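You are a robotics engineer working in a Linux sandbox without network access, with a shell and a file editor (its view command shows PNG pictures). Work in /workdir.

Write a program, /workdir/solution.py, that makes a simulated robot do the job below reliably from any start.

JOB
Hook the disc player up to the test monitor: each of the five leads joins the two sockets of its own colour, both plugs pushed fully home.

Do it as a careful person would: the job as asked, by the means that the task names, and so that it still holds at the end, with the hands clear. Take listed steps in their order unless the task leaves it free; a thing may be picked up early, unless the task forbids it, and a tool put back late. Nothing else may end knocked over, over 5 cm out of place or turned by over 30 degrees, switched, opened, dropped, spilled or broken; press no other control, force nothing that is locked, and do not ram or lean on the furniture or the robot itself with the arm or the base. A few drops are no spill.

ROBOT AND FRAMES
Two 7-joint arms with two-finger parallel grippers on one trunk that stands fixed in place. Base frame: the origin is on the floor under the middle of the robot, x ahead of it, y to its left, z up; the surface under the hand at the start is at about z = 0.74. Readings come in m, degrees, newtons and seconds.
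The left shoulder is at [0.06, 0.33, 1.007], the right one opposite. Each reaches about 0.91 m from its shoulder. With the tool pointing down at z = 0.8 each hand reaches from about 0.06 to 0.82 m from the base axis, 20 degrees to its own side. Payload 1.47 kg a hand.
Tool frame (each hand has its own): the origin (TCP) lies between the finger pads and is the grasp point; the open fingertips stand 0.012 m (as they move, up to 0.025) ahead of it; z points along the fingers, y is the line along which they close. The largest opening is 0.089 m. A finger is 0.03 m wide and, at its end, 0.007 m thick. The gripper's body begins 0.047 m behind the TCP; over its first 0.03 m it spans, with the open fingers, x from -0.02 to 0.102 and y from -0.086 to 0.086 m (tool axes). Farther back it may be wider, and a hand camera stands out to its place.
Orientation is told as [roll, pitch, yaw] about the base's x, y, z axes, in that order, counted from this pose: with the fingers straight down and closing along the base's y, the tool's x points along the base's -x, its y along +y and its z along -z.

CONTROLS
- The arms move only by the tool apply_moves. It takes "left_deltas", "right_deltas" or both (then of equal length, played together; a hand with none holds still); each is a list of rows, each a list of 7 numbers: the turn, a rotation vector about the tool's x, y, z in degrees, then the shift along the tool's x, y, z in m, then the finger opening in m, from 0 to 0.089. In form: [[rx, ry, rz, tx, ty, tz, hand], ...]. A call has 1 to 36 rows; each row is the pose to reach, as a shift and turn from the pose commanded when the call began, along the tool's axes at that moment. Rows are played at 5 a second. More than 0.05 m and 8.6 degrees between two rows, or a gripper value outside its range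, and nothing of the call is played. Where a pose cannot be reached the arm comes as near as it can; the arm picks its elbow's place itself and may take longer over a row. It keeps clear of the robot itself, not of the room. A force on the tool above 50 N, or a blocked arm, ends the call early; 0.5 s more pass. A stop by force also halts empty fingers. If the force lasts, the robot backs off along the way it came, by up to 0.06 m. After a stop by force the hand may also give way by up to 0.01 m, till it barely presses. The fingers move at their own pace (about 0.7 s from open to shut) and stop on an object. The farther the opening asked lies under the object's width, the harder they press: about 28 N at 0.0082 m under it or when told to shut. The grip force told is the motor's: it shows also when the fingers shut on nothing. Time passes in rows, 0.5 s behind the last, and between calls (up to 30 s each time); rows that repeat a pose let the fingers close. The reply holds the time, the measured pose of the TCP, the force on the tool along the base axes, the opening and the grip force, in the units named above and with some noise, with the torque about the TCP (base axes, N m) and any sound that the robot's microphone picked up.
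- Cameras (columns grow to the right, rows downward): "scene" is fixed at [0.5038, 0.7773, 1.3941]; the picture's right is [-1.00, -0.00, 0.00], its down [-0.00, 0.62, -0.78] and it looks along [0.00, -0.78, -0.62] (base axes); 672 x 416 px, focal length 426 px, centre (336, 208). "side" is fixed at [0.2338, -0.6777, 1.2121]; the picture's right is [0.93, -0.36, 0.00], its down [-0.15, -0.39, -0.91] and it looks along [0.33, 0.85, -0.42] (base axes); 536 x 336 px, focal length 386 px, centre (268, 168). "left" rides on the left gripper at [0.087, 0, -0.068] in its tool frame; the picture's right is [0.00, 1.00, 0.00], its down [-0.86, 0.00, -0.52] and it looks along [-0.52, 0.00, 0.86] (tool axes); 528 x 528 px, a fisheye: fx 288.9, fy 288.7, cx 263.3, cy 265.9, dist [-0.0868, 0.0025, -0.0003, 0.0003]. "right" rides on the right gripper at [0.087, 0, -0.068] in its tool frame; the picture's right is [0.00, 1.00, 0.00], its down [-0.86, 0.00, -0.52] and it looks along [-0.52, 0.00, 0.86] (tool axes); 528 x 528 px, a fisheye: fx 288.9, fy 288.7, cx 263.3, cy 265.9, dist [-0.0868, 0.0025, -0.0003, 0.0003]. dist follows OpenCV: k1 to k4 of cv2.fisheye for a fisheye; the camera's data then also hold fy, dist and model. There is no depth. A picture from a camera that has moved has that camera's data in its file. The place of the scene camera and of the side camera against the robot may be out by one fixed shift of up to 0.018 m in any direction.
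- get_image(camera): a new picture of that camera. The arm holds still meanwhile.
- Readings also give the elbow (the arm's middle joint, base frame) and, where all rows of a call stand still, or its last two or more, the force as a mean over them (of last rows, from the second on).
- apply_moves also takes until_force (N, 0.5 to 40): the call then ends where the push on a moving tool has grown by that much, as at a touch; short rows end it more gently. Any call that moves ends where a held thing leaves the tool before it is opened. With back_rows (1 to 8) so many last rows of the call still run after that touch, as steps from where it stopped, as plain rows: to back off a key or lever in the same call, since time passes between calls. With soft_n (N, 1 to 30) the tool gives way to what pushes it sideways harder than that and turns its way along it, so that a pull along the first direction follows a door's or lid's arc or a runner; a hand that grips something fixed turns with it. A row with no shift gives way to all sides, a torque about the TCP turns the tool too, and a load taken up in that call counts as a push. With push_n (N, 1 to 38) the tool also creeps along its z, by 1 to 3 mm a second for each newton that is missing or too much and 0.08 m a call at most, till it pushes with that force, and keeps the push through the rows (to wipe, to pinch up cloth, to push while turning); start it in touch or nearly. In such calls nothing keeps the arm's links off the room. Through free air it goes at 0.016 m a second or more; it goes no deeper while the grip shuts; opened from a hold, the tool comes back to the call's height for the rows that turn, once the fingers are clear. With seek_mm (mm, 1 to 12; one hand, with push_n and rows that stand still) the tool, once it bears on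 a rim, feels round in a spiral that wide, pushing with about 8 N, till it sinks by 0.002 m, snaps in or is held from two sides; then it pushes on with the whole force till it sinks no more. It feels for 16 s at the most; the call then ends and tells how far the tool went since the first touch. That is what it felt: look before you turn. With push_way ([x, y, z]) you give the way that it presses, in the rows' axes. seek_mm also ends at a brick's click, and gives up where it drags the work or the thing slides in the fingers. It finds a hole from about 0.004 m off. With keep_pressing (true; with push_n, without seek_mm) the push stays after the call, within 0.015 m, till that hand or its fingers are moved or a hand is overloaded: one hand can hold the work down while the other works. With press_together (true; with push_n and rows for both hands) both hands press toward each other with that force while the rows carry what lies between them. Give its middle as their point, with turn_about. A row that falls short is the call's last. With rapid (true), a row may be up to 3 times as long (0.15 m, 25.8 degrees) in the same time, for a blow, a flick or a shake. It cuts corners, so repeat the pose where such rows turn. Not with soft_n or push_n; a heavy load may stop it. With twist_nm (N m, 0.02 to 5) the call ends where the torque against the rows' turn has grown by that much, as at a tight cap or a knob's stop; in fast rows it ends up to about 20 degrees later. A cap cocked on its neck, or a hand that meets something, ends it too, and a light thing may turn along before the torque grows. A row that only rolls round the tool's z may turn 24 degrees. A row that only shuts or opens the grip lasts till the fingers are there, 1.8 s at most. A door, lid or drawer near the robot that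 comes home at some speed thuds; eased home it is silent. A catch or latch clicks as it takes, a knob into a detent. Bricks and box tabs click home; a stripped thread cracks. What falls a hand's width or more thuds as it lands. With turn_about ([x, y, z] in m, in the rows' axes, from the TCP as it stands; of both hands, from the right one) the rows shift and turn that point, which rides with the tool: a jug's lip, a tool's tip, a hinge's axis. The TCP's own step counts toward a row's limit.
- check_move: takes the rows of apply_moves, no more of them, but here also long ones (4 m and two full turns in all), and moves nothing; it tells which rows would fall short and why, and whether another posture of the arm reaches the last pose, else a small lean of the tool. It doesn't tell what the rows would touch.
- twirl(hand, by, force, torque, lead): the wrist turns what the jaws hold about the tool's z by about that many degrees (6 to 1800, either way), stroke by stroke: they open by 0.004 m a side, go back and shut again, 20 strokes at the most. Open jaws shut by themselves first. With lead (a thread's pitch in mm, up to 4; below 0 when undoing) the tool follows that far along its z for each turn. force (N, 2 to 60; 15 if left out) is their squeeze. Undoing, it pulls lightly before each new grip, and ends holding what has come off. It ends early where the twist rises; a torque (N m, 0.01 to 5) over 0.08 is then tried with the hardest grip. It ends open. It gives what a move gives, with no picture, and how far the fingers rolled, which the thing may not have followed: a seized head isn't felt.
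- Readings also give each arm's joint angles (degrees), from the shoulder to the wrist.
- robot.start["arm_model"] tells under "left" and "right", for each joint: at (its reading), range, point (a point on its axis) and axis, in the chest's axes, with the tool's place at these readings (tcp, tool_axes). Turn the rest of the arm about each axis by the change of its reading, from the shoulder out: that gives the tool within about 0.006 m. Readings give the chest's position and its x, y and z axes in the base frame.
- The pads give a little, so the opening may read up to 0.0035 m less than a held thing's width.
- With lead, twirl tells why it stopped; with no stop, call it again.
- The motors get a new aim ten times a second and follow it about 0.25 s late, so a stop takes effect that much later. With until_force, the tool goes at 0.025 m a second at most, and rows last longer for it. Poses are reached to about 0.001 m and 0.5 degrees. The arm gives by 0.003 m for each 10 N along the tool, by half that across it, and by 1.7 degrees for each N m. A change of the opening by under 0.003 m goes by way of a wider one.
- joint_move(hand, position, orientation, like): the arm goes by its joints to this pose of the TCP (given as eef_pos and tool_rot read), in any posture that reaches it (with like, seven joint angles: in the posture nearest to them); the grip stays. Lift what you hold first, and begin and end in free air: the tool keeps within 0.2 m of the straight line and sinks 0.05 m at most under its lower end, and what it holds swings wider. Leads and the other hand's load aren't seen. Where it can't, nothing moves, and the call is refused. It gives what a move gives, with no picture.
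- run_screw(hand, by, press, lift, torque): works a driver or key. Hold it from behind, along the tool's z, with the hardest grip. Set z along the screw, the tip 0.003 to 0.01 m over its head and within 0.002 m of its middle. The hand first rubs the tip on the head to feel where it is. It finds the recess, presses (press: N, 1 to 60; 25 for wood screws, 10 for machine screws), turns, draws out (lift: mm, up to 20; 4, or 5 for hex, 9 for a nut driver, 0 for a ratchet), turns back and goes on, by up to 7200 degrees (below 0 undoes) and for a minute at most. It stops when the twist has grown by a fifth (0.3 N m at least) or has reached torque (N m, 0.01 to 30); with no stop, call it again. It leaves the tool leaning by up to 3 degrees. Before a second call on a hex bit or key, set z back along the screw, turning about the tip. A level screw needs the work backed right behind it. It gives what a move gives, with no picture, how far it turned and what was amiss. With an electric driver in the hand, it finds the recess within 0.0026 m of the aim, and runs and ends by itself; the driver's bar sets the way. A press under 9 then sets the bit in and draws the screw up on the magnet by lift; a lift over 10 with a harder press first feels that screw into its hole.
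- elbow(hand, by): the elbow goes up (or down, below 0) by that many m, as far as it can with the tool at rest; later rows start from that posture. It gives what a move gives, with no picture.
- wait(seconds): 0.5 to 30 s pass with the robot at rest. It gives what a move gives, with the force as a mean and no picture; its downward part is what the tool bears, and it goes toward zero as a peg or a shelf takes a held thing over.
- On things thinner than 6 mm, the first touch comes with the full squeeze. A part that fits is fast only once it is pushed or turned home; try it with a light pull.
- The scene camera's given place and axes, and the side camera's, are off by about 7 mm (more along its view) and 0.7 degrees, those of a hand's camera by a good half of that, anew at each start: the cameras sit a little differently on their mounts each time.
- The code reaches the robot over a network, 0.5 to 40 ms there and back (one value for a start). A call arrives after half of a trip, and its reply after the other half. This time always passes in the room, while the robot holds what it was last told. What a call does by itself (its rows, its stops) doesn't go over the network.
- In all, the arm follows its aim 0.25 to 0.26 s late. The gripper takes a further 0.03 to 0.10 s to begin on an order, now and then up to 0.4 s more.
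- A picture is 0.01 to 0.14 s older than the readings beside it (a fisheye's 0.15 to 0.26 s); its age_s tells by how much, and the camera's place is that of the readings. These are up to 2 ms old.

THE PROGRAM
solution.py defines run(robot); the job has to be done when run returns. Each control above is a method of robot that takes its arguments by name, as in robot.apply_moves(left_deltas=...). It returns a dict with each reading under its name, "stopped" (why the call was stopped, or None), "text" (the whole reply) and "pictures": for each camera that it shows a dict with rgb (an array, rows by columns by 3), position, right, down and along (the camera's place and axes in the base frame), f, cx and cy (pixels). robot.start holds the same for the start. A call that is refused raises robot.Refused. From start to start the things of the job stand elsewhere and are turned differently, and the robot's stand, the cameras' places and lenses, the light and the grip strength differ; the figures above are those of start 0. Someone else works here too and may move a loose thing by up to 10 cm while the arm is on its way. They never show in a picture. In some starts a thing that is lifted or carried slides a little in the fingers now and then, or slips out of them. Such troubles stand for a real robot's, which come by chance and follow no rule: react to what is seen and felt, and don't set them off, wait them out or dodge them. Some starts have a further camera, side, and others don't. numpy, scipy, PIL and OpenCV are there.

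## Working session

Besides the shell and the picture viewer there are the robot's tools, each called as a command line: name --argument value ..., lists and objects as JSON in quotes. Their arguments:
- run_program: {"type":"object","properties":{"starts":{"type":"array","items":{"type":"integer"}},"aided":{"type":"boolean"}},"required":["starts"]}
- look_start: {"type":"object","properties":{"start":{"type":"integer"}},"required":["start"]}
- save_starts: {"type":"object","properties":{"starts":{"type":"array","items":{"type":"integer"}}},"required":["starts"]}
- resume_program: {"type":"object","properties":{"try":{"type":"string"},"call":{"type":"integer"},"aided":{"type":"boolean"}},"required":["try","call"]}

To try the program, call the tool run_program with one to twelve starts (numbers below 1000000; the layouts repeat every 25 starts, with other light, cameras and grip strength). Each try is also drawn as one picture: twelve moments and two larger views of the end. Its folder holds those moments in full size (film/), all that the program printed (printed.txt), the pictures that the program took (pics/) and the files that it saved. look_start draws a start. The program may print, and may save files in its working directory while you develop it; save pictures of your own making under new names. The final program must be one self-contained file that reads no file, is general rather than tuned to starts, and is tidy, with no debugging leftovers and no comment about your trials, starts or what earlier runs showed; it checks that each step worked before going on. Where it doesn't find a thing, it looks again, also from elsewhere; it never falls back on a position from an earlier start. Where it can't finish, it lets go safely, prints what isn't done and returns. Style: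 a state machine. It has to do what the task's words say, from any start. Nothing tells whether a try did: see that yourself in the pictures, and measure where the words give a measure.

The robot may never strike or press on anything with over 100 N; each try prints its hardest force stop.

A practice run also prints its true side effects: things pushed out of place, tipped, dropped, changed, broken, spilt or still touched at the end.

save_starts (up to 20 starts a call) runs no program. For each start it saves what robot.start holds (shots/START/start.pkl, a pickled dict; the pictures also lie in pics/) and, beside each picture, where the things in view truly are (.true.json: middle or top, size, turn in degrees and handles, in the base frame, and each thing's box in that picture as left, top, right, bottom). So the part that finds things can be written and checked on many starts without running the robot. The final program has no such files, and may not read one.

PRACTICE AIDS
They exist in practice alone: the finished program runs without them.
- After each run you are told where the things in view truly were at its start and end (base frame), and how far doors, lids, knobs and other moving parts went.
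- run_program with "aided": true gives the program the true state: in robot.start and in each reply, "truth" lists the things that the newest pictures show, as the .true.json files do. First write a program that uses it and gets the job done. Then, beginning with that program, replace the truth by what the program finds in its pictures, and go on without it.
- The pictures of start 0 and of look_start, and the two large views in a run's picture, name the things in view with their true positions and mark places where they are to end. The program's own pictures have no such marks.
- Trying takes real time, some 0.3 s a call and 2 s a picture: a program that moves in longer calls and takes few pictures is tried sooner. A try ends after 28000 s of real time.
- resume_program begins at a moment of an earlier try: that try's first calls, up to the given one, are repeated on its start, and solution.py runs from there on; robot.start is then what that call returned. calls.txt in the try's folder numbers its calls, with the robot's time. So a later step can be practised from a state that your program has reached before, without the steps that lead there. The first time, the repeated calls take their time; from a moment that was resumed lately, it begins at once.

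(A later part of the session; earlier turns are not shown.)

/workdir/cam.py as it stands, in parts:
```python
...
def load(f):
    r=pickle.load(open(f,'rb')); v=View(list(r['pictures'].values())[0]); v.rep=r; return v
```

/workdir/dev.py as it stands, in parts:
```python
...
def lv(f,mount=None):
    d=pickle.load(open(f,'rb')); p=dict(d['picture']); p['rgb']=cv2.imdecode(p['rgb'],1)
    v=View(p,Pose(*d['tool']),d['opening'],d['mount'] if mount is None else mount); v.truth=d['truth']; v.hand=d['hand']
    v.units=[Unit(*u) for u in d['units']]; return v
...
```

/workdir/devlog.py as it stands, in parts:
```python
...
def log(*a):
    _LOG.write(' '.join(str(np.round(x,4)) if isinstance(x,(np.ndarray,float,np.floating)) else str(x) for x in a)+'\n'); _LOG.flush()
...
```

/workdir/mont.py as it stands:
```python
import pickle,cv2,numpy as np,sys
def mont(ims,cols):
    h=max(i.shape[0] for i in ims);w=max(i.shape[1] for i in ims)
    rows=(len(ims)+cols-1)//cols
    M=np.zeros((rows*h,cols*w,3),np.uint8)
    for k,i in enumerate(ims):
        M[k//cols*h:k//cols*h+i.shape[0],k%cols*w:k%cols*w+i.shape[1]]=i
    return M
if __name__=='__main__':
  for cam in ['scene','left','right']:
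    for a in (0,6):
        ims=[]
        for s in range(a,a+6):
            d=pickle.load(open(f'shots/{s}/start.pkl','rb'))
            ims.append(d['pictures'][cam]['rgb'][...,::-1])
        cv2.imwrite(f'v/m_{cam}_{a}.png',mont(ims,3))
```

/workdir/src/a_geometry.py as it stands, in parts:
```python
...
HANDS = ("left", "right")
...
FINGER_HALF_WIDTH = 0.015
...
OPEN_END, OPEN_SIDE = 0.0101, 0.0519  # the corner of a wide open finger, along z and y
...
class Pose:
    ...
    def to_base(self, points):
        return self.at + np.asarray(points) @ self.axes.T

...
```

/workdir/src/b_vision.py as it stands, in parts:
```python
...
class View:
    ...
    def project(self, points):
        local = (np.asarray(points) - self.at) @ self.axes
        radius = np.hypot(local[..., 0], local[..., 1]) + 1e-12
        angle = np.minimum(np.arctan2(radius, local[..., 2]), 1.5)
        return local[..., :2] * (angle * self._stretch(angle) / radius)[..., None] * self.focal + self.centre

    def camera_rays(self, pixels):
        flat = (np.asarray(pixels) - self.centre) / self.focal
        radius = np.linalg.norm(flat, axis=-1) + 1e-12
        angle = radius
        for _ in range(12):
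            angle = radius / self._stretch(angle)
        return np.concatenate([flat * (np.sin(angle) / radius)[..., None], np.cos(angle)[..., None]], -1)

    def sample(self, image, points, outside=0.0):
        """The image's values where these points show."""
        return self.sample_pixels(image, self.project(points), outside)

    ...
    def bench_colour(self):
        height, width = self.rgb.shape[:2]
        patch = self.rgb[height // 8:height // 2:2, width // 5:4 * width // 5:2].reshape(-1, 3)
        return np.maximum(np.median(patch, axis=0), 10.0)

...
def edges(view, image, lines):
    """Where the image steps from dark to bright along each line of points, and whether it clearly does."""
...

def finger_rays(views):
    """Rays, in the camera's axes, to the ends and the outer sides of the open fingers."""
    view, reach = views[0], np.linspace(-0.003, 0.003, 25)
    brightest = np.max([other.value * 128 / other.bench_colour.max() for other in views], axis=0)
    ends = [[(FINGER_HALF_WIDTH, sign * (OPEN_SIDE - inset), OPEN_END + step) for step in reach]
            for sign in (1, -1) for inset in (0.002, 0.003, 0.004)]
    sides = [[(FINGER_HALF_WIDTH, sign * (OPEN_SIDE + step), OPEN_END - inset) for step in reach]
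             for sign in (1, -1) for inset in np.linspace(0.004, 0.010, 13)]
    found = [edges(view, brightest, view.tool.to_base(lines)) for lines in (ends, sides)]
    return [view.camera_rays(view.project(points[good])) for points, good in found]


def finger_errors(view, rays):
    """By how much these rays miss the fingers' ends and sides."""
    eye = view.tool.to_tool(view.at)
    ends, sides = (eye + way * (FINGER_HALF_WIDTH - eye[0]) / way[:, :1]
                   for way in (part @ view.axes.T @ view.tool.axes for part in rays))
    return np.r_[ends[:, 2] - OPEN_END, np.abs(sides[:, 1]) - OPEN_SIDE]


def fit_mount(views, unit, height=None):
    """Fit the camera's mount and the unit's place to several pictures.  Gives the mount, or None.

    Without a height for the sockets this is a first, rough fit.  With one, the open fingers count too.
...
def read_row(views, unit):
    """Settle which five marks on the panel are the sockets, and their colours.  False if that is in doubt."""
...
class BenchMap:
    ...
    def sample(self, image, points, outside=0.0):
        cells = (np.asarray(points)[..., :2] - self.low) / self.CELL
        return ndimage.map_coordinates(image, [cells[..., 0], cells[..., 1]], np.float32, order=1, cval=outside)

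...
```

View /workdir/v/a.png

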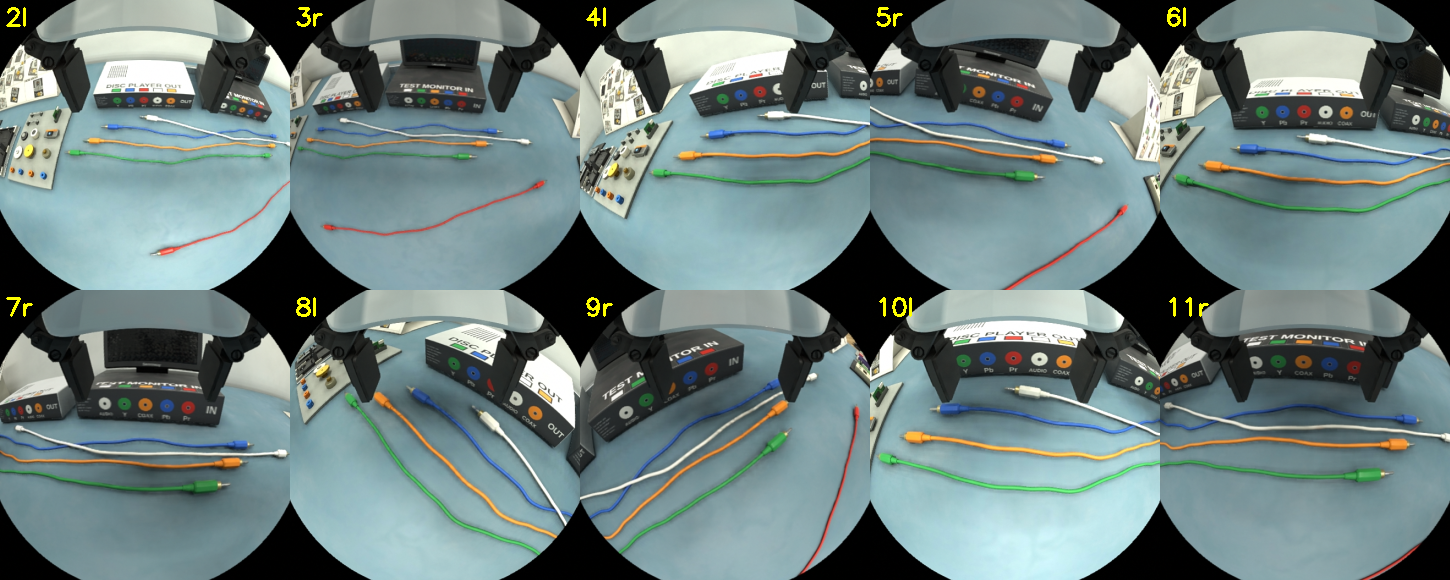

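```bash
cd /workdir && cat devlog.py; cat runs/028_start179/log.txt; cat runs/028_start179/printed.txt | tail -12; cat t18.py
```

```text
import pickle as _pk, time as _tm
_LOG=open('log.txt','w'); _T0=_tm.time()
def log(*a):
    _LOG.write(' '.join(str(np.round(x,4)) if isinstance(x,(np.ndarray,float,np.floating)) else str(x) for x in a)+'\n'); _LOG.flush()
class _Spy:
    def __init__(s,robot): s.r=robot; s.start=robot.start; s.Refused=robot.Refused; s.n=0; s.calls=0; s.truth=None
    def __getattr__(s,k):
        f=getattr(s.r,k)
        def g(**kw):
            r=f(**kw); s.calls+=1
            if k=='get_image': s.truth=r.get('truth'); return r
            hs=[h for h in HANDS if h+'_deltas' in kw or kw.get('hand')==h]
            ex=[l for l in r['text'].split('\n') if not l.startswith(('left_','right_','time','chest','left joints','right joints'))]
            log('   #%d t=%.1f'%(s.calls,r['time']),k[:5],{a:b for a,b in kw.items() if not a.endswith('deltas')} or '',*['%s n%d %s %s F%s w%.4f'%(h[0],len(kw.get(h+'_deltas',[])),r[h+'_eef_pos'],r[h+'_tool_rot'],r.get(h+'_mean force',r[h+'_force']),r[h+'_width']) for h in hs],ex or '')
            return r
        return g
_look=Rig.look; _init=Rig.__init__
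def _newinit(s,robot): _init(s,_Spy(robot))
def _newlook(s,hand):
    v=_look(s,hand); R=s.robot
    d=dict(hand=hand,picture=dict(rgb=cv2.imencode('.png',v.rgb)[1],f=v.focal[0],fy=v.focal[1],cx=v.centre[0],cy=v.centre[1],dist=v.dist,position=v.given_at,right=v.given_axes[:,0],down=v.given_axes[:,1],along=v.given_axes[:,2]),tool=(v.tool.at,*v.tool.angles),opening=v.opening,mount=s.mount[hand],truth=R.truth,units=[(u.centre,u.yaw,u.colours,u.has_screen,set(u.plugged)) for u in getattr(s,'dev_units',{}).values()])
    _pk.dump(d,open('v%03d.pkl'%R.n,'wb')); log('   #%d VIEW'%R.calls,R.n,hand,'real %.0f'%(_tm.time()-_T0),[round(x) for x in s.reading[hand+'_joint angles']],round(s.reading[hand+'_elbow'][2],2)); v.number=R.n; R.n+=1
    return v
Rig.__init__=_newinit; Rig.look=_newlook

import sys as _sys
def _traced(name,tag):
    f=getattr(Job,name)
    def g(s,*a):
        fr=_sys._getframe(1); k=fr.f_code.co_name
        if k!='lay_down': log(tag,'%s+%d'%(k,fr.f_lineno-fr.f_code.co_firstlineno))
        return f(s,*a)
    setattr(Job,name,g)
_traced('give_up_grip','GIVE UP'); _traced('back_out','BACK OUT')
_CAP=3300
_plan=Job.plan
def _capped(s):
    if _tm.time()-_T0>_CAP or s.rig.reading['time']-s.robot.start['time']>1100:
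        print('DEV CAP'); return State.DONE
    return _plan(s)
Job.plan=_capped
_run=Job.run
def _guarded(s):
    try: _run(s)
    except Exception:
        import traceback; log(traceback.format_exc()); print(traceback.format_exc())
    print('sim',s.rig.reading['time'],'real',round(_tm.time()-_T0),dict((k.name,v) for k,v in s.rounds.items()))
Job.run=_guarded
STATE READY_ARMS
   #1 t=4.0 joint {'hand': 'left', 'position': [0.44, 0.3, 1.08], 'orientation': [0, 0, 0], 'like': [-75, 60, 100, 118, -54, 100, -135]} l n0 [0.4405, 0.2997, 1.0801] [0.1, 0.0, 0.3] F[-0.2, 0.6, 0.5] w0.0888 
   #2 t=8.1 joint {'hand': 'right', 'position': [0.44, -0.3, 1.08], 'orientation': [0, 0, 0], 'like': [-75, 60, 100, 118, -54, 100, -135]} r n0 [0.4398, -0.3001, 1.08] [0.3, -0.1, -0.2] F[0.1, 0.1, -0.3] w0.0888 
STATE FIND_UNITS
   #3 t=10.6 apply  l n10 [0.5497, 0.2594, 0.9606] [-0.4, -22.1, 0.1] F[-0.3, -0.05, 0.18] w0.0888 r n10 [0.5497, -0.0794, 0.9587] [-0.2, -22.0, 0.3] F[0.38, 0.47, -0.27] w0.0888 
   #4 VIEW 0 left real 15 [-79, 58, 107, 128, -73, 69, -124] 1.18
   #5 VIEW 1 right real 19 [-46, 41, 92, 116, -65, 64, -109] 1.23
STATE CALIBRATE
   #6 t=13.4 apply  l n5 [0.5015, 0.1457, 0.9716] [0.3, 0.0, -0.3] F[-0.29, -0.46, -0.07] w0.0888 r n5 [0.4974, -0.1344, 0.9722] [-0.1, 0.1, -0.1] F[-0.54, -0.64, 0.05] w0.0888 
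   #7 VIEW 2 left real 24 [-53, 51, 100, 110, -50, 85, -121] 1.2
   #8 VIEW 3 right real 26 [-53, 46, 98, 111, -46, 82, -122] 1.22
   #9 t=15.2 apply  l n6 [0.5628, 0.1558, 0.8522] [20.5, -14.3, 4.9] F[0.81, -0.23, -0.26] w0.0888 r n6 [0.5591, -0.1448, 0.8517] [-20.6, -13.9, -4.9] F[0.42, 0.2, -0.33] w0.0888 
   #10 VIEW 4 left real 31 [-30, 47, 74, 109, -71, 81, -103] 1.2
   #11 VIEW 5 right real 33 [-27, 44, 69, 108, -67, 78, -104] 1.21
   #12 t=17.0 apply  l n6 [0.5817, 0.1469, 0.8417] [0.2, -24.6, -0.2] F[-0.02, -0.15, 0.33] w0.0888 r n6 [0.5776, -0.1335, 0.8429] [-0.3, -25.3, 0.5] F[0.16, 0.19, -0.16] w0.0888 
   #13 VIEW 6 left real 37 [-49, 51, 79, 122, -87, 53, -104] 1.18
   #14 VIEW 7 right real 39 [-46, 46, 76, 123, -84, 49, -102] 1.2
   #15 t=19.5 apply  l n9 [0.6014, 0.1653, 0.8318] [-0.3, -0.1, 40.3] F[0.06, -0.3, 0.02] w0.0888 r n9 [0.597, -0.1533, 0.8315] [0.2, 0.3, -40.0] F[-0.23, 0.05, -0.06] w0.0888 
   #16 VIEW 8 left real 44 [-38, 58, 75, 100, -60, 72, -88] 1.15
   #17 VIEW 9 right real 46 [-36, 55, 71, 100, -56, 68, -89] 1.16
   #18 t=21.7 apply  l n8 [0.6121, 0.1465, 0.8122] [-0.2, 0.3, -0.1] F[0.1, 0.28, -0.42] w0.0888 r n8 [0.6079, -0.1348, 0.8118] [0.0, 0.0, -0.3] F[0.09, 0.34, -0.11] w0.0888 
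   #19 VIEW 10 left real 50 [-34, 65, 75, 95, -65, 74, -126] 1.12
   #20 VIEW 11 right real 52 [-32, 62, 72, 96, -62, 72, -126] 1.13
calibrate [-0.1, -1.2, 2.9, -3.9, -3.7, -3.1, 701.1, 147.0, 772.3, -975.7] [-0.7, -0.2, -1.4, 0.7] [240, 147, 240, 172, 208] fit 0.16 1.0
rims [  5. 175. 178. 192. 240.]
rims [176. 183. 192. 240. 223.]
rims [183. 192. 240. 224.   6.]
row ('orange', 'white', 'red', 'blue', 'green') [1. 1. 1. 1. 1.]
Traceback (most recent call last):
  File "solution.py", line 1804, in _guarded
    try: _run(s)
         ~~~~^^^
  File "solution.py", line 1200, in run
    state = getattr(self, state.value)()
  File "solution.py", line 1538, in calibrate
    if not all(fit_mount(views[hand], unit) is not None and read_row(views[hand], unit)
           ~~~^^^^^^^^^^^^^^^^^^^^^^^^^^^^^^^^^^^^^^^^^^^^^^^^^^^^^^^^^^^^^^^^^^^^^^^^^
  File "solution.py", line 1538, in <genexpr>
    if not all(fit_mount(views[hand], unit) is not None and read_row(views[hand], unit)
               ~~~~~~~~~^^^^^^^^^^^^^^^^^^^
  File "solution.py", line 439, in fit_mount
    log("calibrate", (guess * 1000).round(1).tolist(), (finger_errors(views[0], fingers) * 1000).round(1)[[1,4,12,-6]].tolist(), [len(o) for _, o in rims], "fit", np.median(misses).round(2), np.mean(misses < 1.5).round(2))  #DEV
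                                                       ~~~~~~~~~~~~~~~~~~~~~~~~~~~~~~~~~~~~~~~~~~~~~~~~~~^^^^^^^^^^^^^
IndexError: index 12 is out of bounds for axis 0 with size 11

           ~~~^^^^^^^^^^^^^^^^^^^^^^^^^^^^^^^^^^^^^^^^^^^^^^^^^^^^^^^^^^^^^^^^^^^^^^^^^
               for hand, unit in self.units.items()):
               ^^^^^^^^^^^^^^^^^^^^^^^^^^^^^^^^^^^^^
  File "solution.py", line 1538, in <genexpr>
    if not all(fit_mount(views[hand], unit) is not None and read_row(views[hand], unit)
               ~~~~~~~~~^^^^^^^^^^^^^^^^^^^
  File "solution.py", line 439, in fit_mount
    log("calibrate", (guess * 1000).round(1).tolist(), (finger_errors(views[0], fingers) * 1000).round(1)[[1,4,12,-6]].tolist(), [len(o) for _, o in rims], "fit", np.median(misses).round(2), np.mean(misses < 1.5).round(2))  #DEV
                                                       ~~~~~~~~~~~~~~~~~~~~~~~~~~~~~~~~~~~~~~~~~~~~~~~~~~^^^^^^^^^^^^^
IndexError: index 12 is out of bounds for axis 0 with size 11

sim 21.7 real 55 {'READY_ARMS': 1, 'FIND_UNITS': 1, 'CALIBRATE': 1}
# planner on saved lookouts: t18.py run:view ...
from dev import *
import dev
dev.log=lambda *a:None
ims=[]
for a in sys.argv[1:]:
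    r,n=a.split(':'); n=n.split('-'); d=glob.glob('runs/'+r)[-1]
    idx=range(int(n[0])-1,int(n[-1])+1)
    vs=[lv(f'{d}/v{i:03d}.pkl') for i in idx]; U=dict(zip(HANDS,vs[-1].units)); mid=np.mean([u.centre for u in U.values()],0)
    t=time.time(); m=BenchMap(vs,U.values(),mid[2]-SOCKET_HEIGHT,mid-[0.45,0.56,0],mid+[0.14,0.56,0])
    jb=Job.__new__(Job); jb.units=U; jb.phantoms=[]; P={c:list(filter(jb.believable,m.find_plugs(c)))[:sum(c not in u.plugged for u in U.values())] for c in COLOURS if any(c not in u.plugged for u in U.values())}
    t1=time.time(); pl=Planner(m,U,P,[]); s=pl.next_step()
    print(a,'%.1f %.1f'%(t1-t,time.time()-t1),' '.join(e.colour[0]+e.hand[0]+'?'*(e.plug is None)+'C'*bool(pl.cornered(e))+'H'*(not pl.plug_in(e))+'!'*int(pl.would_cover(e)) for e in sorted(pl.ends,key=pl.rank)),'=>',s and (s.colour,s.hand,s.hold.name,'UNDER'*bool(s.under_unit)))
    im=drawmap(m,[p for c in P for p in P[c]]); im[m.overhead[::-1,::-1]&~np.any(list(m.mask.values()),0)[::-1,::-1]]=(130,130,0)
    px=lambda p:tuple((np.array(m.seen.shape)-1-(p[:2]-m.low)/m.CELL)[::-1].astype(int))
    if s:
        cv2.circle(im,px(s.at),12,(255,0,255),3)
        if s.to: cv2.arrowedLine(im,px(s.at),px(s.to.at),(255,0,255),2); cv2.line(im,px(s.to.at),px(s.to.at+0.04*heading(s.to.yaw)),(255,255,0),2)
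    im=cv2.resize(im[40:520,60:-60],None,fx=0.5,fy=0.5,interpolation=cv2.INTER_AREA); cv2.putText(im,a,(5,20),0,0.6,(0,255,255),2); ims.append(im)
cv2.imwrite('v/a.png',mont(ims,3))
```

```bash
cd /workdir && cat dev.py | head -40; python3 - <<'E'
import re
p='src/b_vision.py'; s=open(p).read()
s=s.replace('(finger_errors(views[0], fingers) * 1000).round(1)[[1,4,12,-6]].tolist(), ','[len(f) for f in fingers], ')
open(p,'w').write(s)
E
cat > t31.py <<'E'
from dev import *
import dev
for d in sys.argv[1:]:
  for k,hand in enumerate(HANDS):
    vs=[lv(f'{d}/v{i:03d}.pkl') for i in range(2+k,12,2)]
    u=vs[-1].units[k]
    m=fit_mount(vs,u); read_row(vs,u)
    m=fit_mount(vs,u,0.772)
    f=finger_rays(vs); print(hand,(finger_errors(vs[0],f)*1000).round(1))
E
python3 t31.py runs/028_start179
```

```text
import glob,pickle,json,sys,time
src=''.join(open(f).read() for f in sorted(glob.glob('/workdir/src/*.py')))
def log(*a): print(*a)
exec(compile(src,'all','exec'))
from mont import mont
def pview(f,mount=np.zeros(6),w=0.089):
    r=pickle.load(open(f,'rb')); h=list(r['pictures'])[0]
    v=View(r['pictures'][h],Pose.from_axes(*r['tool'][h]),w,mount); v.rep=r; return v
BGR={'red':(0,0,255),'orange':(0,140,255),'green':(0,200,0),'blue':(255,60,0),'white':(255,255,255)}
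def drawmap(m,plugs=()):
    im=np.zeros(m.seen.shape+(3,),np.uint8); im[m.seen]=70; im[m.bulky]=(110,40,110)
    for c in COLOURS: im[m.mask[c]]=BGR[c]
    for p in plugs:
        a=((p.at[:2]-m.low)/m.CELL)[::-1]; b=a+35*p.axis[:2][::-1]
        cv2.line(im,tuple(a.astype(int)),tuple(b.astype(int)),(0,255,255),1); cv2.circle(im,tuple(a.astype(int)),20,(0,255,255),1)
    return im[::-1,::-1].copy()
def lv(f,mount=None):
    d=pickle.load(open(f,'rb')); p=dict(d['picture']); p['rgb']=cv2.imdecode(p['rgb'],1)
    v=View(p,Pose(*d['tool']),d['opening'],d['mount'] if mount is None else mount); v.truth=d['truth']; v.hand=d['hand']
    v.units=[Unit(*u) for u in d['units']]; return v
def sheet(d,idx,cols=4,scale=1.0,out='v/a.png'):
    ims=[]
    for i in idx:
        v=lv(f'{d}/v{i:03d}.pkl'); im=cv2.resize(v.rgb[::-1,::-1,::-1],None,fx=scale,fy=scale,interpolation=cv2.INTER_AREA if scale<1 else cv2.INTER_CUBIC).copy(); cv2.putText(im,f'{i}{v.hand[0]}',(5,25),0,0.8,(0,255,255),2); ims.append(im)
    cv2.imwrite(out,mont(ims,cols))
calibrate [-0.1, -1.2, 2.9, -3.9, -3.7, -3.1, 701.1, 147.0, 772.3, -975.7] [6, 26] [240, 147, 240, 172, 208] fit 0.16 1.0
rims [  5. 175. 178. 192. 240.]
rims [176. 183. 192. 240. 223.]
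rims [183. 192. 240. 224.   6.]
row ('orange', 'white', 'red', 'blue', 'green') [1. 1. 1. 1. 1.]
calibrate [0.9, -1.5, 2.9, -3.6, -5.2, -5.1, 700.8, 147.7, 771.5, -794.2] [6, 26] [240, 155, 240, 171, 208] fit 0.2 1.0
left [-0.1 -0.   0.   0.2  0.2  0.1 -0.1 -0.1 -0.  -0.1 -0.1 -0.2 -0.2 -0.1
 -0.1 -0.2 -0.1 -0.  -0.   0.1 -0.  -0.  -0.1 -0.1 -0.   0.  -0.  -0.
  0.  -0.  -0.  -0. ]
calibrate [3.1, -0.9, -4.3, 1.8, 2.8, 5.1, 691.7, -130.2, 773.9, -6729.7] [0, 11] [239, 150, 240, 170, 210] fit 0.17 1.0
rims [  0. 222. 238. 198. 176.]
rims [218. 239. 198. 179. 179.]
rims [239. 198. 181. 179.   2.]
row ('red', 'blue', 'orange', 'green', 'white') [1. 1. 1. 1. 1.]
calibrate [2.5, -2.6, -2.9, 1.0, 4.9, 6.0, 691.1, -130.4, 773.9, -6782.3] [5, 13] [240, 152, 240, 171, 210] fit 0.27 0.99
right [-2.  -2.  -2.  -1.3 -1.3  0.1  0.1  0.1  0.1  0.1  0.1  0.1  0.  -0.
 -0.   0.   0.1  0.  -2.2]
```

```bash
cd /workdir && cat > t32.py <<'E'
from dev import *
import dev
d=sys.argv[1]; ims=[]
for k,hand in enumerate(HANDS):
    vs=[lv(f'{d}/v{i:03d}.pkl') for i in range(2+k,12,2)]
    u=vs[-1].units[k]
    def draw():
        v=vs[0]
        b=np.max([o.value*128/o.bench_colour.max() for o in vs],0)
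        Z=3
        im=cv2.resize(cv2.cvtColor(np.clip(b*1.3,0,255).astype(np.uint8),cv2.COLOR_GRAY2BGR),None,fx=Z,fy=Z,interpolation=cv2.INTER_CUBIC)
        for s in (1,-1):
            P=v.project(v.tool.to_base([(0.015,s*(OPEN_SIDE-0.007),OPEN_END),(0.015,s*OPEN_SIDE,OPEN_END),(0.015,s*OPEN_SIDE,OPEN_END-0.012)]))
            cv2.polylines(im,[((P+0.5)*Z).astype(np.int32)],False,(0,0,255),1)
        ims.append(im[290*Z:400*Z,80*Z:450*Z])
    draw()
    m=fit_mount(vs,u); read_row(vs,u); draw()
    m=fit_mount(vs,u,0.7731); draw()
cv2.imwrite('v/a.png',mont(ims,1))
E
python3 t32.py runs/028_start179 | grep calib
```

```text
calibrate [-0.1, -1.2, 2.9, -3.9, -3.7, -3.1, 701.1, 147.0, 772.3, -975.7] [6, 26] [240, 147, 240, 172, 208] fit 0.16 1.0
calibrate [0.9, -1.3, 2.3, -4.8, -4.7, -5.2, 700.5, 147.7, 772.2, -841.9] [6, 26] [240, 149, 240, 171, 207] fit 0.25 0.99
calibrate [3.1, -0.9, -4.3, 1.8, 2.8, 5.1, 691.7, -130.2, 773.9, -6729.7] [0, 11] [239, 150, 240, 170, 210] fit 0.17 1.0
calibrate [3.0, -1.4, -3.8, 1.9, 3.4, 5.2, 691.6, -130.2, 773.9, -6728.8] [0, 13] [240, 149, 240, 170, 210] fit 0.2 1.0
```

View /workdir/v/a.png

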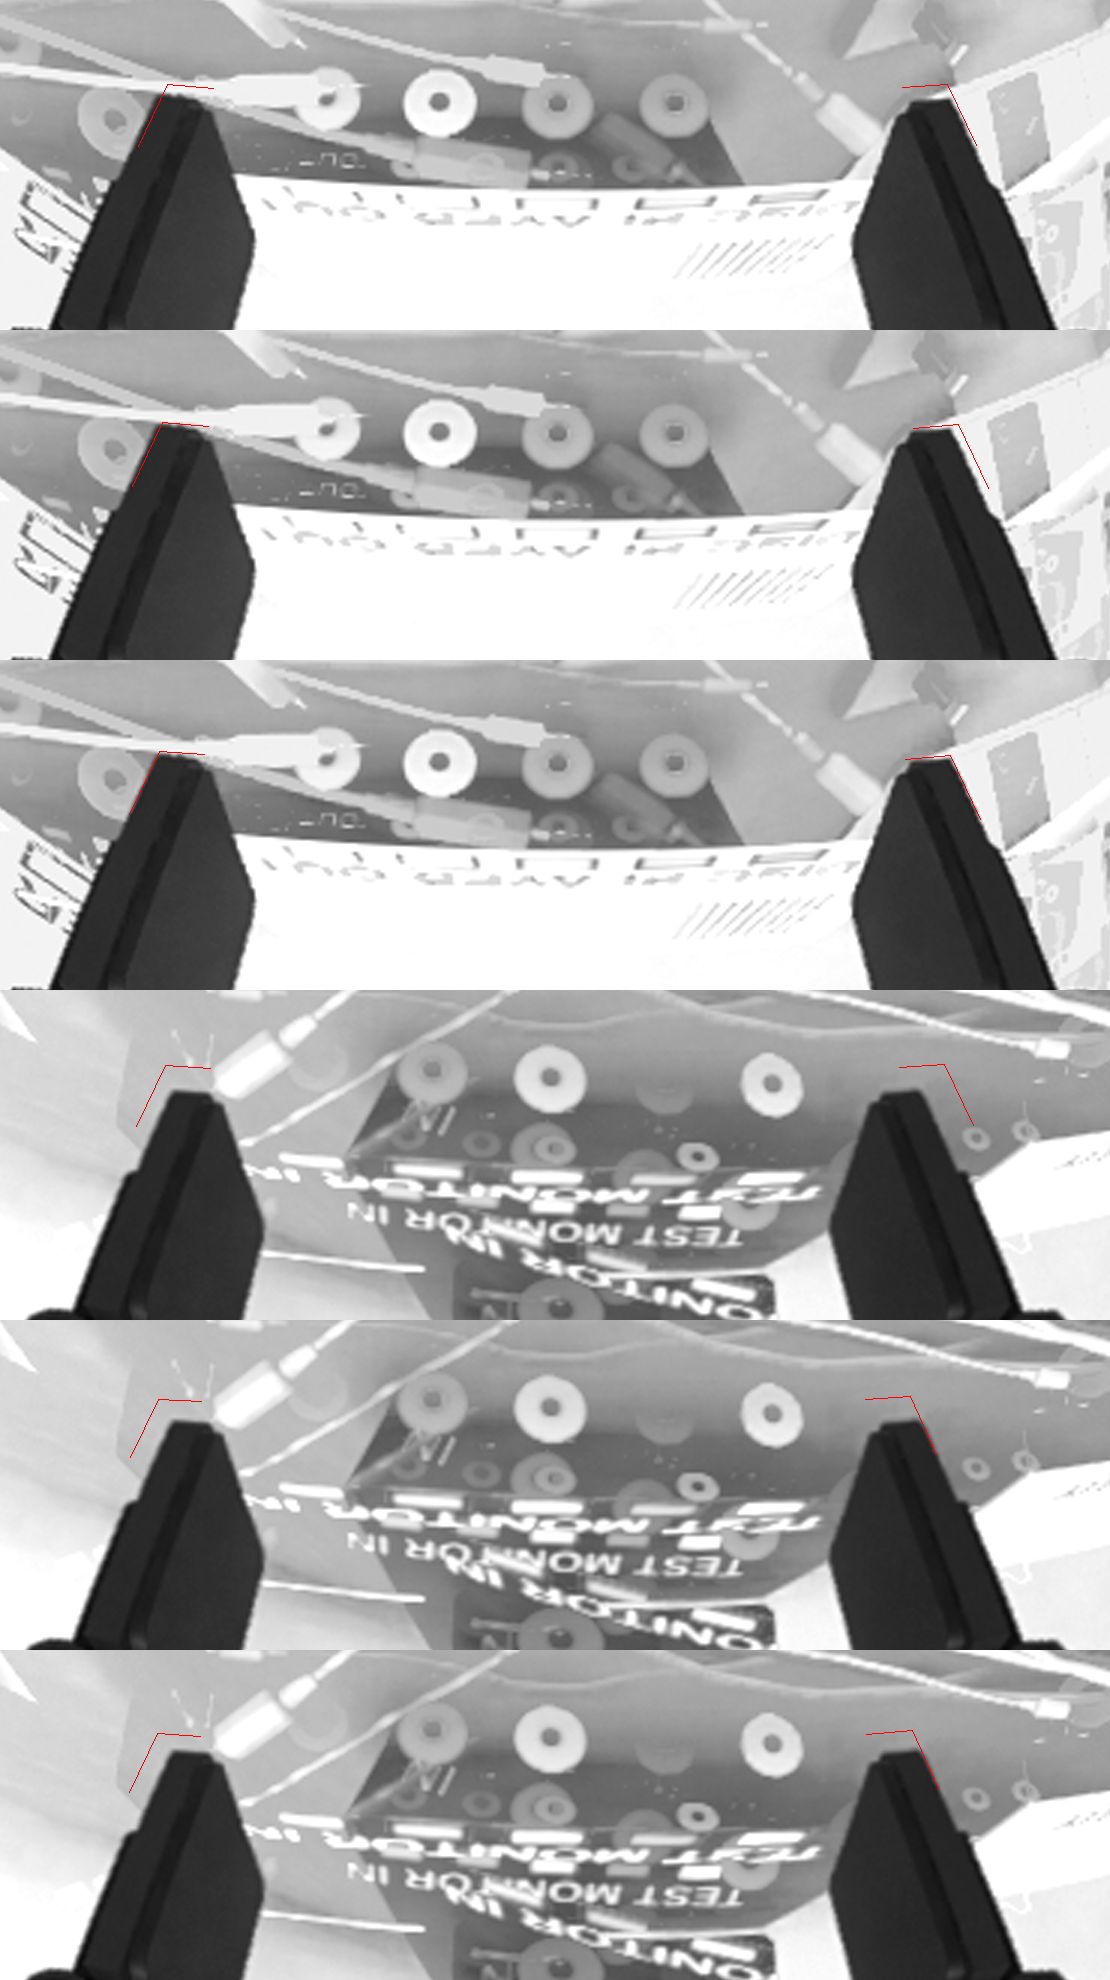

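```bash
cd /workdir && python3 - <<'E'
from dev import *
v=lv('runs/028_start179/v011.pkl')
for t in v.truth: 
    if 'lead' not in t['name'] and 'plug' not in t['name']: print(t)
print(v.focal,v.centre,v.dist)
v=lv('runs/028_start179/v010.pkl');print(v.focal,v.centre,v.dist)
E
ls runs/*/v011.pkl | wc -l; grep -h "^calibrate" runs/02[0-8]*/log.txt | head -40
```

```text
{'name': 'test monitor', 'centre': [0.773, -0.142, 0.844], 'size': [0.25, 0.17, 0.208], 'yaw': -96.0, 'tilt': 0, 'foot_top_z': [0.74, 0.948]}
[288.9 288.7] [263.3 265.9] [-0.0868  0.0025 -0.0003  0.0003]
[288.9 288.7] [263.3 265.9] [-0.0868  0.0025 -0.0003  0.0003]
97
calibrate [4.4, 2.0, 0.9, -0.9, 1.8, 2.0, 710.1, 350.1, 772.0, -1976.8] [-0.9, -0.8, -0.4, -0.6] [240, 150, 240, 168, 210] fit 0.2 1.0
calibrate [-0.1, 2.2, 4.4, 2.9, 10.6, -2.0, 687.2, 76.3, 773.3, -4076.0] [-2.2, -2.1, -0.5, -1.1] [240, 144, 240, 177, 210] fit 0.17 1.0
calibrate [4.3, 1.5, 0.3, -3.0, 2.1, 1.3, 709.7, 350.0, 772.0, -1998.7] [-0.6, -0.6, -0.1, -0.1] [240, 151, 240, 168, 210] fit 0.25 0.99
calibrate [-0.5, 0.7, 4.6, 0.5, 11.8, -0.8, 686.6, 76.3, 771.3, -4127.9] [-0.5, -0.2, -0.0, -0.1] [240, 144, 240, 174, 210] fit 0.27 1.0
calibrate [0.8, 2.8, 3.1, -13.3, 1.8, -1.9, 687.4, 302.1, 772.1, 2126.8] [0.5, 0.9, 0.1, 0.7] [240, 147, 240, 169, 214] fit 0.17 1.0
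calibrate [1.4, 1.1, 4.0, -2.8, 0.2, -6.7, 699.5, -14.4, 771.6, -5933.3] [0.1, -0.8, 0.1, -0.7] [206, 120, 201, 134, 192] fit 0.16 0.96
calibrate [1.1, 3.3, 3.4, -11.7, 1.5, -2.1, 687.6, 302.4, 772.7, 2184.2] [0.1, 0.5, -0.0, 0.0] [240, 144, 240, 169, 212] fit 0.23 0.99
calibrate [1.0, 0.7, 3.9, -3.5, 1.1, -3.7, 702.5, 18.1, 771.6, -6286.0] [0.3, -0.2, -0.1, -0.1] [239, 112, 216, 171, 192] fit 0.18 1.0
calibrate [-2.6, 2.7, 2.3, 1.3, -0.3, -8.2, 706.1, 291.3, 772.5, 2008.9] [1.1, 0.9, 1.4, -0.0] [240, 144, 240, 176, 206] fit 0.2 1.0
calibrate [-8.1, -1.2, 5.2, 2.3, 2.9, -7.8, 681.8, 8.8, 773.8, 3749.1] [-0.3, -1.2, -1.2, 2.2] [240, 161, 240, 144, 195] fit 0.25 1.0
calibrate [-3.2, 3.5, 2.4, 1.6, 1.0, -7.2, 706.3, 290.9, 772.4, 1919.3] [-0.2, -0.2, 0.1, 0.1] [240, 144, 240, 177, 208] fit 0.25 1.0
calibrate [-6.2, -1.2, 6.4, 1.5, 0.6, -7.5, 682.5, 10.0, 777.9, 3821.0] [0.1, -0.8, -0.0, 0.3] [240, 163, 240, 146, 194] fit 0.29 0.99
calibrate [-0.9, -1.1, -6.4, 2.0, 1.3, -13.9, 697.9, 187.6, 771.2, 9077.3] [1.9, 1.9, -1.0, 2.0] [240, 150, 240, 174, 213] fit 0.14 1.0
calibrate [-0.5, -3.8, 2.0, -11.4, 2.2, -5.6, 713.5, -95.0, 773.1, -224.6] [-1.3, -1.1, -0.7, 0.1] [240, 162, 240, 167, 210] fit 0.2 1.0
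calibrate [0.7, 0.4, -6.9, 5.4, -0.0, -15.6, 697.8, 188.9, 771.2, 9289.0] [0.4, 0.1, -0.0, 0.1] [240, 145, 240, 178, 212] fit 0.27 1.0
calibrate [-0.2, -4.6, 2.5, -12.2, 2.4, -6.3, 713.5, -94.6, -2395.6, -148.1] [-0.1, 0.0, 0.1, -0.1] [240, 164, 240, 167, 210] fit 0.2 1.0
calibrate [1.2, -0.1, 0.1, -6.6, 4.1, -6.0, 676.7, 235.2, 771.4, -2137.9] [0.2, 0.2, -0.7, 0.1] [240, 146, 240, 174, 214] fit 0.14 1.0
calibrate [-0.7, -0.8, 0.2, -1.6, 3.1, 3.2, 697.9, -37.0, 773.2, 660.1] [-1.2, -1.5, 0.1, -1.4] [240, 154, 240, 170, 209] fit 0.26 1.0
calibrate [1.5, -0.1, -0.8, -7.7, 4.0, -6.6, 676.4, 235.4, 772.2, -2123.0] [-0.1, -0.3, -0.1, -0.1] [240, 147, 240, 173, 214] fit 0.17 1.0
calibrate [-1.6, -1.8, 0.4, -2.0, 4.9, 4.2, 697.6, -37.5, 1815.4, 563.9] [0.1, 0.1, -0.1, -0.2] [240, 157, 240, 170, 208] fit 0.29 1.0
calibrate [4.9, 0.0, 0.4, -6.6, 1.4, 17.8, 706.5, 145.9, 771.8, 3014.2] [-0.8, 0.7, 0.2, -0.2] [240, 159, 240, 162, 209] fit 0.18 1.0
calibrate [-0.7, 3.5, 1.1, -4.8, 5.3, 0.9, 714.7, -139.2, 773.8, 285.2] [-0.7, -1.2, 1.0, -0.8] [240, 149, 240, 174, 208] fit 0.17 1.0
calibrate [4.6, 0.3, -0.2, -7.8, 2.2, 17.2, 706.4, 145.8, 773.8, 3042.2] [-1.5, -0.1, 0.1, -0.1] [239, 159, 240, 162, 209] fit 0.21 1.0
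calibrate [-1.6, 3.2, 2.0, -3.4, 7.0, 2.7, 714.4, -139.9, 774.5, 123.1] [0.1, -0.1, 0.1, -0.0] [240, 146, 240, 173, 208] fit 0.27 1.0
calibrate [3.3, 0.7, -3.0, -7.4, -2.2, -6.5, 716.4, 239.8, 772.1, -15.5] [-0.2, -0.4, -0.6, 0.0] [240, 161, 240, 172, 213] fit 0.17 1.0
calibrate [5.0, -1.8, 1.8, -3.4, 4.0, -7.2, 712.6, -24.9, 773.0, -15.3] [-1.0, 1.7, 1.8, 1.8] [240, 144, 240, 172, 208] fit 0.18 1.0
calibrate [3.7, 0.5, -3.4, -8.4, -2.7, -6.7, 716.1, 240.0, 772.1, -23.7] [-0.0, -0.3, -0.1, -0.0] [240, 161, 240, 169, 213] fit 0.19 0.99
calibrate [2.3, -2.7, 1.6, -3.2, 7.7, -2.3, 711.5, -26.9, -278.3, -426.8] [-0.0, -0.1, -0.0, -0.3] [240, 144, 240, 172, 206] fit 0.32 0.97
calibrate [0.6, 1.0, -0.5, 0.7, -5.3, -1.3, 690.9, 304.3, 772.3, -3527.6] [0.6, 1.4, 2.1, -1.6] [240, 150, 240, 174, 208] fit 0.15 1.0
calibrate [-2.1, 0.4, -8.6, -7.7, 4.3, 2.1, 687.5, -15.1, 772.4, -175.4] [1.9, 2.0, 2.7, -0.3] [204, 108, 201, 138, 187] fit 0.25 0.95
calibrate [-1.3, 1.3, -0.4, -0.2, -2.7, 0.3, 691.7, 303.0, 772.2, -3659.1] [-0.1, 1.1, 0.1, -0.2] [240, 150, 240, 175, 207] fit 0.27 1.0
calibrate [-3.9, 2.5, -7.4, -1.5, 6.0, 2.1, 687.3, 16.1, 772.4, -413.6] [0.4, 0.7, 0.1, 0.0] [238, 110, 211, 180, 175] fit 0.45 0.99
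calibrate [-3.5, -1.5, 2.6, -3.4, 6.7, -14.6, 685.4, 274.3, 772.3, -460.2] [1.9, 1.7, -0.6, 1.9] [239, 144, 240, 177, 206] fit 0.18 1.0
calibrate [-1.9, -0.6, 10.0, 3.4, 1.3, -11.1, 702.3, -30.4, 773.5, 697.9] [-1.6, -1.6, -1.4, 0.8] [207, 122, 201, 130, 177] fit 0.13 0.95
calibrate [-2.1, -0.2, 2.5, -0.6, 5.3, -15.2, 685.3, 275.5, 770.3, -332.9] [0.6, 0.0, 0.0, 0.1] [234, 144, 240, 177, 204] fit 0.3 0.99
calibrate [-0.6, -1.6, 10.4, 1.8, 0.9, -10.8, 701.9, 3.8, 773.5, 388.3] [0.1, -0.4, -0.1, -0.0] [240, 111, 205, 166, 177] fit 0.19 1.0
calibrate [-4.8, 2.1, -10.4, 0.1, 4.1, 8.6, 703.8, 232.6, 773.3, 2714.0] [-1.9, -2.1, 0.0, -1.0] [240, 151, 240, 176, 202] fit 0.18 1.0
calibrate [-1.6, 3.9, -9.5, -9.1, 6.6, -0.1, 698.5, -44.2, 773.6, -2797.5] [-2.2, 0.6, 0.6, -2.2] [240, 152, 240, 179, 218] fit 0.2 1.0
calibrate [-5.4, 1.0, -10.7, -2.9, 4.7, 8.1, 703.5, 232.1, 773.8, 2690.4] [-1.0, -1.2, -0.1, -0.1] [238, 144, 240, 176, 203] fit 0.25 0.99
calibrate [-3.4, 2.5, -9.8, -10.8, 9.5, 2.9, 697.5, -45.3, 773.6, -3026.4] [-1.2, -0.6, -0.1, -0.1] [240, 151, 240, 180, 220] fit 0.3 0.99
```

```bash
cd /workdir && cp -r src src_v8a && cat > t33.py <<'E'
from dev import *
import dev
from multiprocessing import Pool
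dev.log=lambda *a:None
def one(d):
    try:
        V=[lv(f) for f in sorted(glob.glob(d+'/v0[01]*.pkl'))]
        n=[i for i,v in enumerate(V) if len(v.units)==2][0]
        out=[]; VS=[];US=[]
        for k,hand in enumerate(HANDS):
            vs=V[n+k:n+10:2]; u=vs[-1].units[k]
            if vs[0].hand!=hand or vs[0].opening<0.085: return None
            m=fit_mount(vs,u); read_row(vs,u); VS.append(vs); US.append(u)
        h=np.mean([u.centre[2] for u in US])
        for vs,u in zip(VS,US):
            m=fit_mount(vs,u,h); f=finger_rays(vs); e=finger_errors(vs[0],f)*1000
            out.append((m,[len(x) for x in f],np.median(e[:len(f[0])]) if len(f[0]) else 9,np.abs(e[len(f[0]):]).max()))
        return d,out
    except Exception as ex:
        return None
if __name__=='__main__':
    ds=sorted({f[:-9] for f in glob.glob('runs/*/v011.pkl')})
    with Pool(8) as p: R=[r for r in p.map(one,ds) if r]
    pickle.dump(dict(R),open(sys.argv[1],'wb')); print(len(R))
    for d,o in R:
        for k,(m,n,e,s) in enumerate(o):
            if m is None or n[0]<6 or n[1]<26 or abs(e)>0.8 or s>0.6: print(d,k,m is not None,n,round(e,1),round(s,1))
E
nproc; time OMP_NUM_THREADS=1 OPENBLAS_NUM_THREADS=1 timeout 560 python3 t33.py v/cal_old.pkl
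```

```text
2
96
runs/012_start21 1 True [6, 26] 0.9 0.5
runs/015_start46 0 True [6, 26] 1.4 0.7
runs/015_start51 0 True [6, 26] 0.0 0.6
runs/015_start56 0 True [3, 26] -2.1 0.3
runs/015_start56 1 True [6, 26] -1.4 0.2
runs/017_start60 0 True [6, 26] 0.5 0.8
runs/017_start62 0 True [6, 26] -1.2 0.3
runs/017_start62 1 True [6, 26] -0.9 0.2
runs/017_start65 0 True [6, 26] -1.2 0.3
runs/017_start65 1 True [6, 26] -0.8 0.3
runs/017_start69 0 True [6, 26] 1.3 0.3
runs/017_start69 1 True [6, 26] 0.9 0.6
runs/018_start76 1 True [6, 26] -0.3 0.7
runs/018_start79 0 True [6, 26] -1.0 0.4
runs/020_start138 0 True [6, 26] -0.8 0.3
runs/020_start143 1 True [6, 26] 0.5 0.6
runs/020_start145 0 True [6, 26] -1.1 0.2
runs/020_start145 1 True [6, 26] -0.9 0.4
runs/022_start137 0 True [6, 26] 0.6 0.8
runs/022_start148 0 True [6, 26] -1.1 0.6
runs/028_start179 1 True [0, 13] 9 0.1
runs/028_start187 1 True [6, 26] 0.8 0.2
real	0m52.613s
user	1m39.406s
sys	0m3.690s
```

```bash
cd /workdir && python3 - <<'E'
p='src/b_vision.py'; s=open(p).read()
a=s.index('def finger_rays(views):'); b=s.index('def finger_errors')
new='''def finger_rays(views):
    """Rays, in the camera's axes, to the ends and the outer sides of the open fingers."""
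    view, reach, slack = views[0], np.linspace(-0.003, 0.003, 25), np.linspace(-0.006, 0.006, 13)
    brightest = np.max([other.value * 128 / other.bench_colour.max() for other in views], axis=0)
    shifts = np.array([[[(0.0, y, z)]] for y, z in product(slack, slack)])

    def contrast(lines):
        level = np.log(view.sample(brightest, view.tool.to_base(lines + shifts)) + 10)
        return np.clip(level[..., 14:20] - level[..., 10:4:-1], -0.7, 0.7).mean((1, 2))

    def corner(sign):
        end = [[(FINGER_HALF_WIDTH, sign * (OPEN_SIDE - inset), OPEN_END + step) for step in reach]
               for inset in (0.002, 0.003, 0.004)]
        side = [[(FINGER_HALF_WIDTH, sign * (OPEN_SIDE + step), OPEN_END - inset) for step in reach]
                for inset in np.linspace(0.004, 0.010, 13)]
        shift = shifts[np.argmax(contrast(end) + contrast(side))]
        found = [edges(view, brightest, view.tool.to_base(lines + shift)) for lines in (end, side)]
        return [view.camera_rays(view.project(points[good])) for points, good in found]

    return [np.concatenate(rays) for rays in zip(corner(1), corner(-1))]


'''
s=s[:a]+new+s[b:]
open(p,'w').write(s)
E
time OMP_NUM_THREADS=1 OPENBLAS_NUM_THREADS=1 timeout 560 python3 t33.py v/cal_new.pkl; python3 - <<'E'
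import pickle,numpy as np
a=pickle.load(open('/workdir/v/cal_old.pkl','rb'));b=pickle.load(open('/workdir/v/cal_new.pkl','rb'))
for d in a:
    for k in (0,1):
        if b[d][k][0] is None: print(d,k,None); continue
        e=(a[d][k][0]-b[d][k][0])*1000
        if np.abs(e[:3]).max()>0.2: print(d,k,e.round(1))
E
python3 t32.py runs/028_start179 | grep calib
```

```text
97
runs/012_start21 0 True [6, 26] 0.8 0.3
runs/012_start21 1 True [6, 26] 0.9 0.5
runs/015_start46 0 True [6, 26] 1.5 0.7
runs/015_start51 0 True [6, 26] 0.0 0.6
runs/015_start56 0 True [6, 26] -2.5 0.4
runs/015_start56 1 True [6, 26] -1.4 0.3
runs/017_start60 0 True [6, 26] 0.6 0.8
runs/017_start62 0 True [6, 26] -1.1 0.3
runs/017_start62 1 True [6, 26] -0.9 0.2
runs/017_start65 0 True [6, 26] -1.3 0.3
runs/017_start65 1 True [6, 26] -0.9 0.3
runs/017_start69 0 True [6, 26] 1.3 0.3
runs/017_start69 1 True [6, 26] 0.9 0.2
runs/018_start76 1 True [6, 26] -0.2 0.6
runs/018_start79 0 True [6, 26] -1.0 0.3
runs/020_start143 1 True [6, 26] 0.5 0.6
runs/020_start145 0 True [6, 26] -1.1 0.2
runs/020_start145 1 True [6, 26] -1.0 0.3
runs/022_start137 0 True [6, 26] 0.6 0.8
runs/022_start148 0 True [6, 26] -0.9 0.5
runs/023_start166 0 True [6, 26] 0.8 0.3
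runs/027_start618 0 False [0, 9] 9 0.1
runs/027_start618 1 False [0, 10] 9 5.4
runs/028_start179 1 True [6, 26] -1.6 0.8
runs/028_start187 1 True [6, 26] 0.9 0.2
runs/015_start56 0 [-0.   0.3 -0.1  0.7  0.2  1.3]
runs/028_start179 1 [ 1.6  1.9  1.   2.6 -2.7 -3. ]
calibrate [-0.1, -1.2, 2.9, -3.9, -3.7, -3.1, 701.1, 147.0, 772.3, -975.7] [6, 26] [240, 147, 240, 172, 208] fit 0.16 1.0
calibrate [0.8, -1.3, 2.3, -4.9, -4.7, -5.2, 700.5, 147.7, 772.3, -841.1] [6, 26] [240, 149, 240, 171, 207] fit 0.25 0.99
calibrate [3.1, -0.9, -4.3, 1.8, 2.8, 5.1, 691.7, -130.2, 773.9, -6729.7] [6, 26] [239, 150, 240, 170, 210] fit 0.17 1.0
calibrate [1.4, -3.3, -4.7, -0.7, 6.1, 8.3, 690.3, -131.1, 731.4, -6954.5] [6, 26] [240, 150, 240, 171, 210] fit 0.36 0.93
real	1m3.522s
user	2m1.343s
sys	0m3.313s
```

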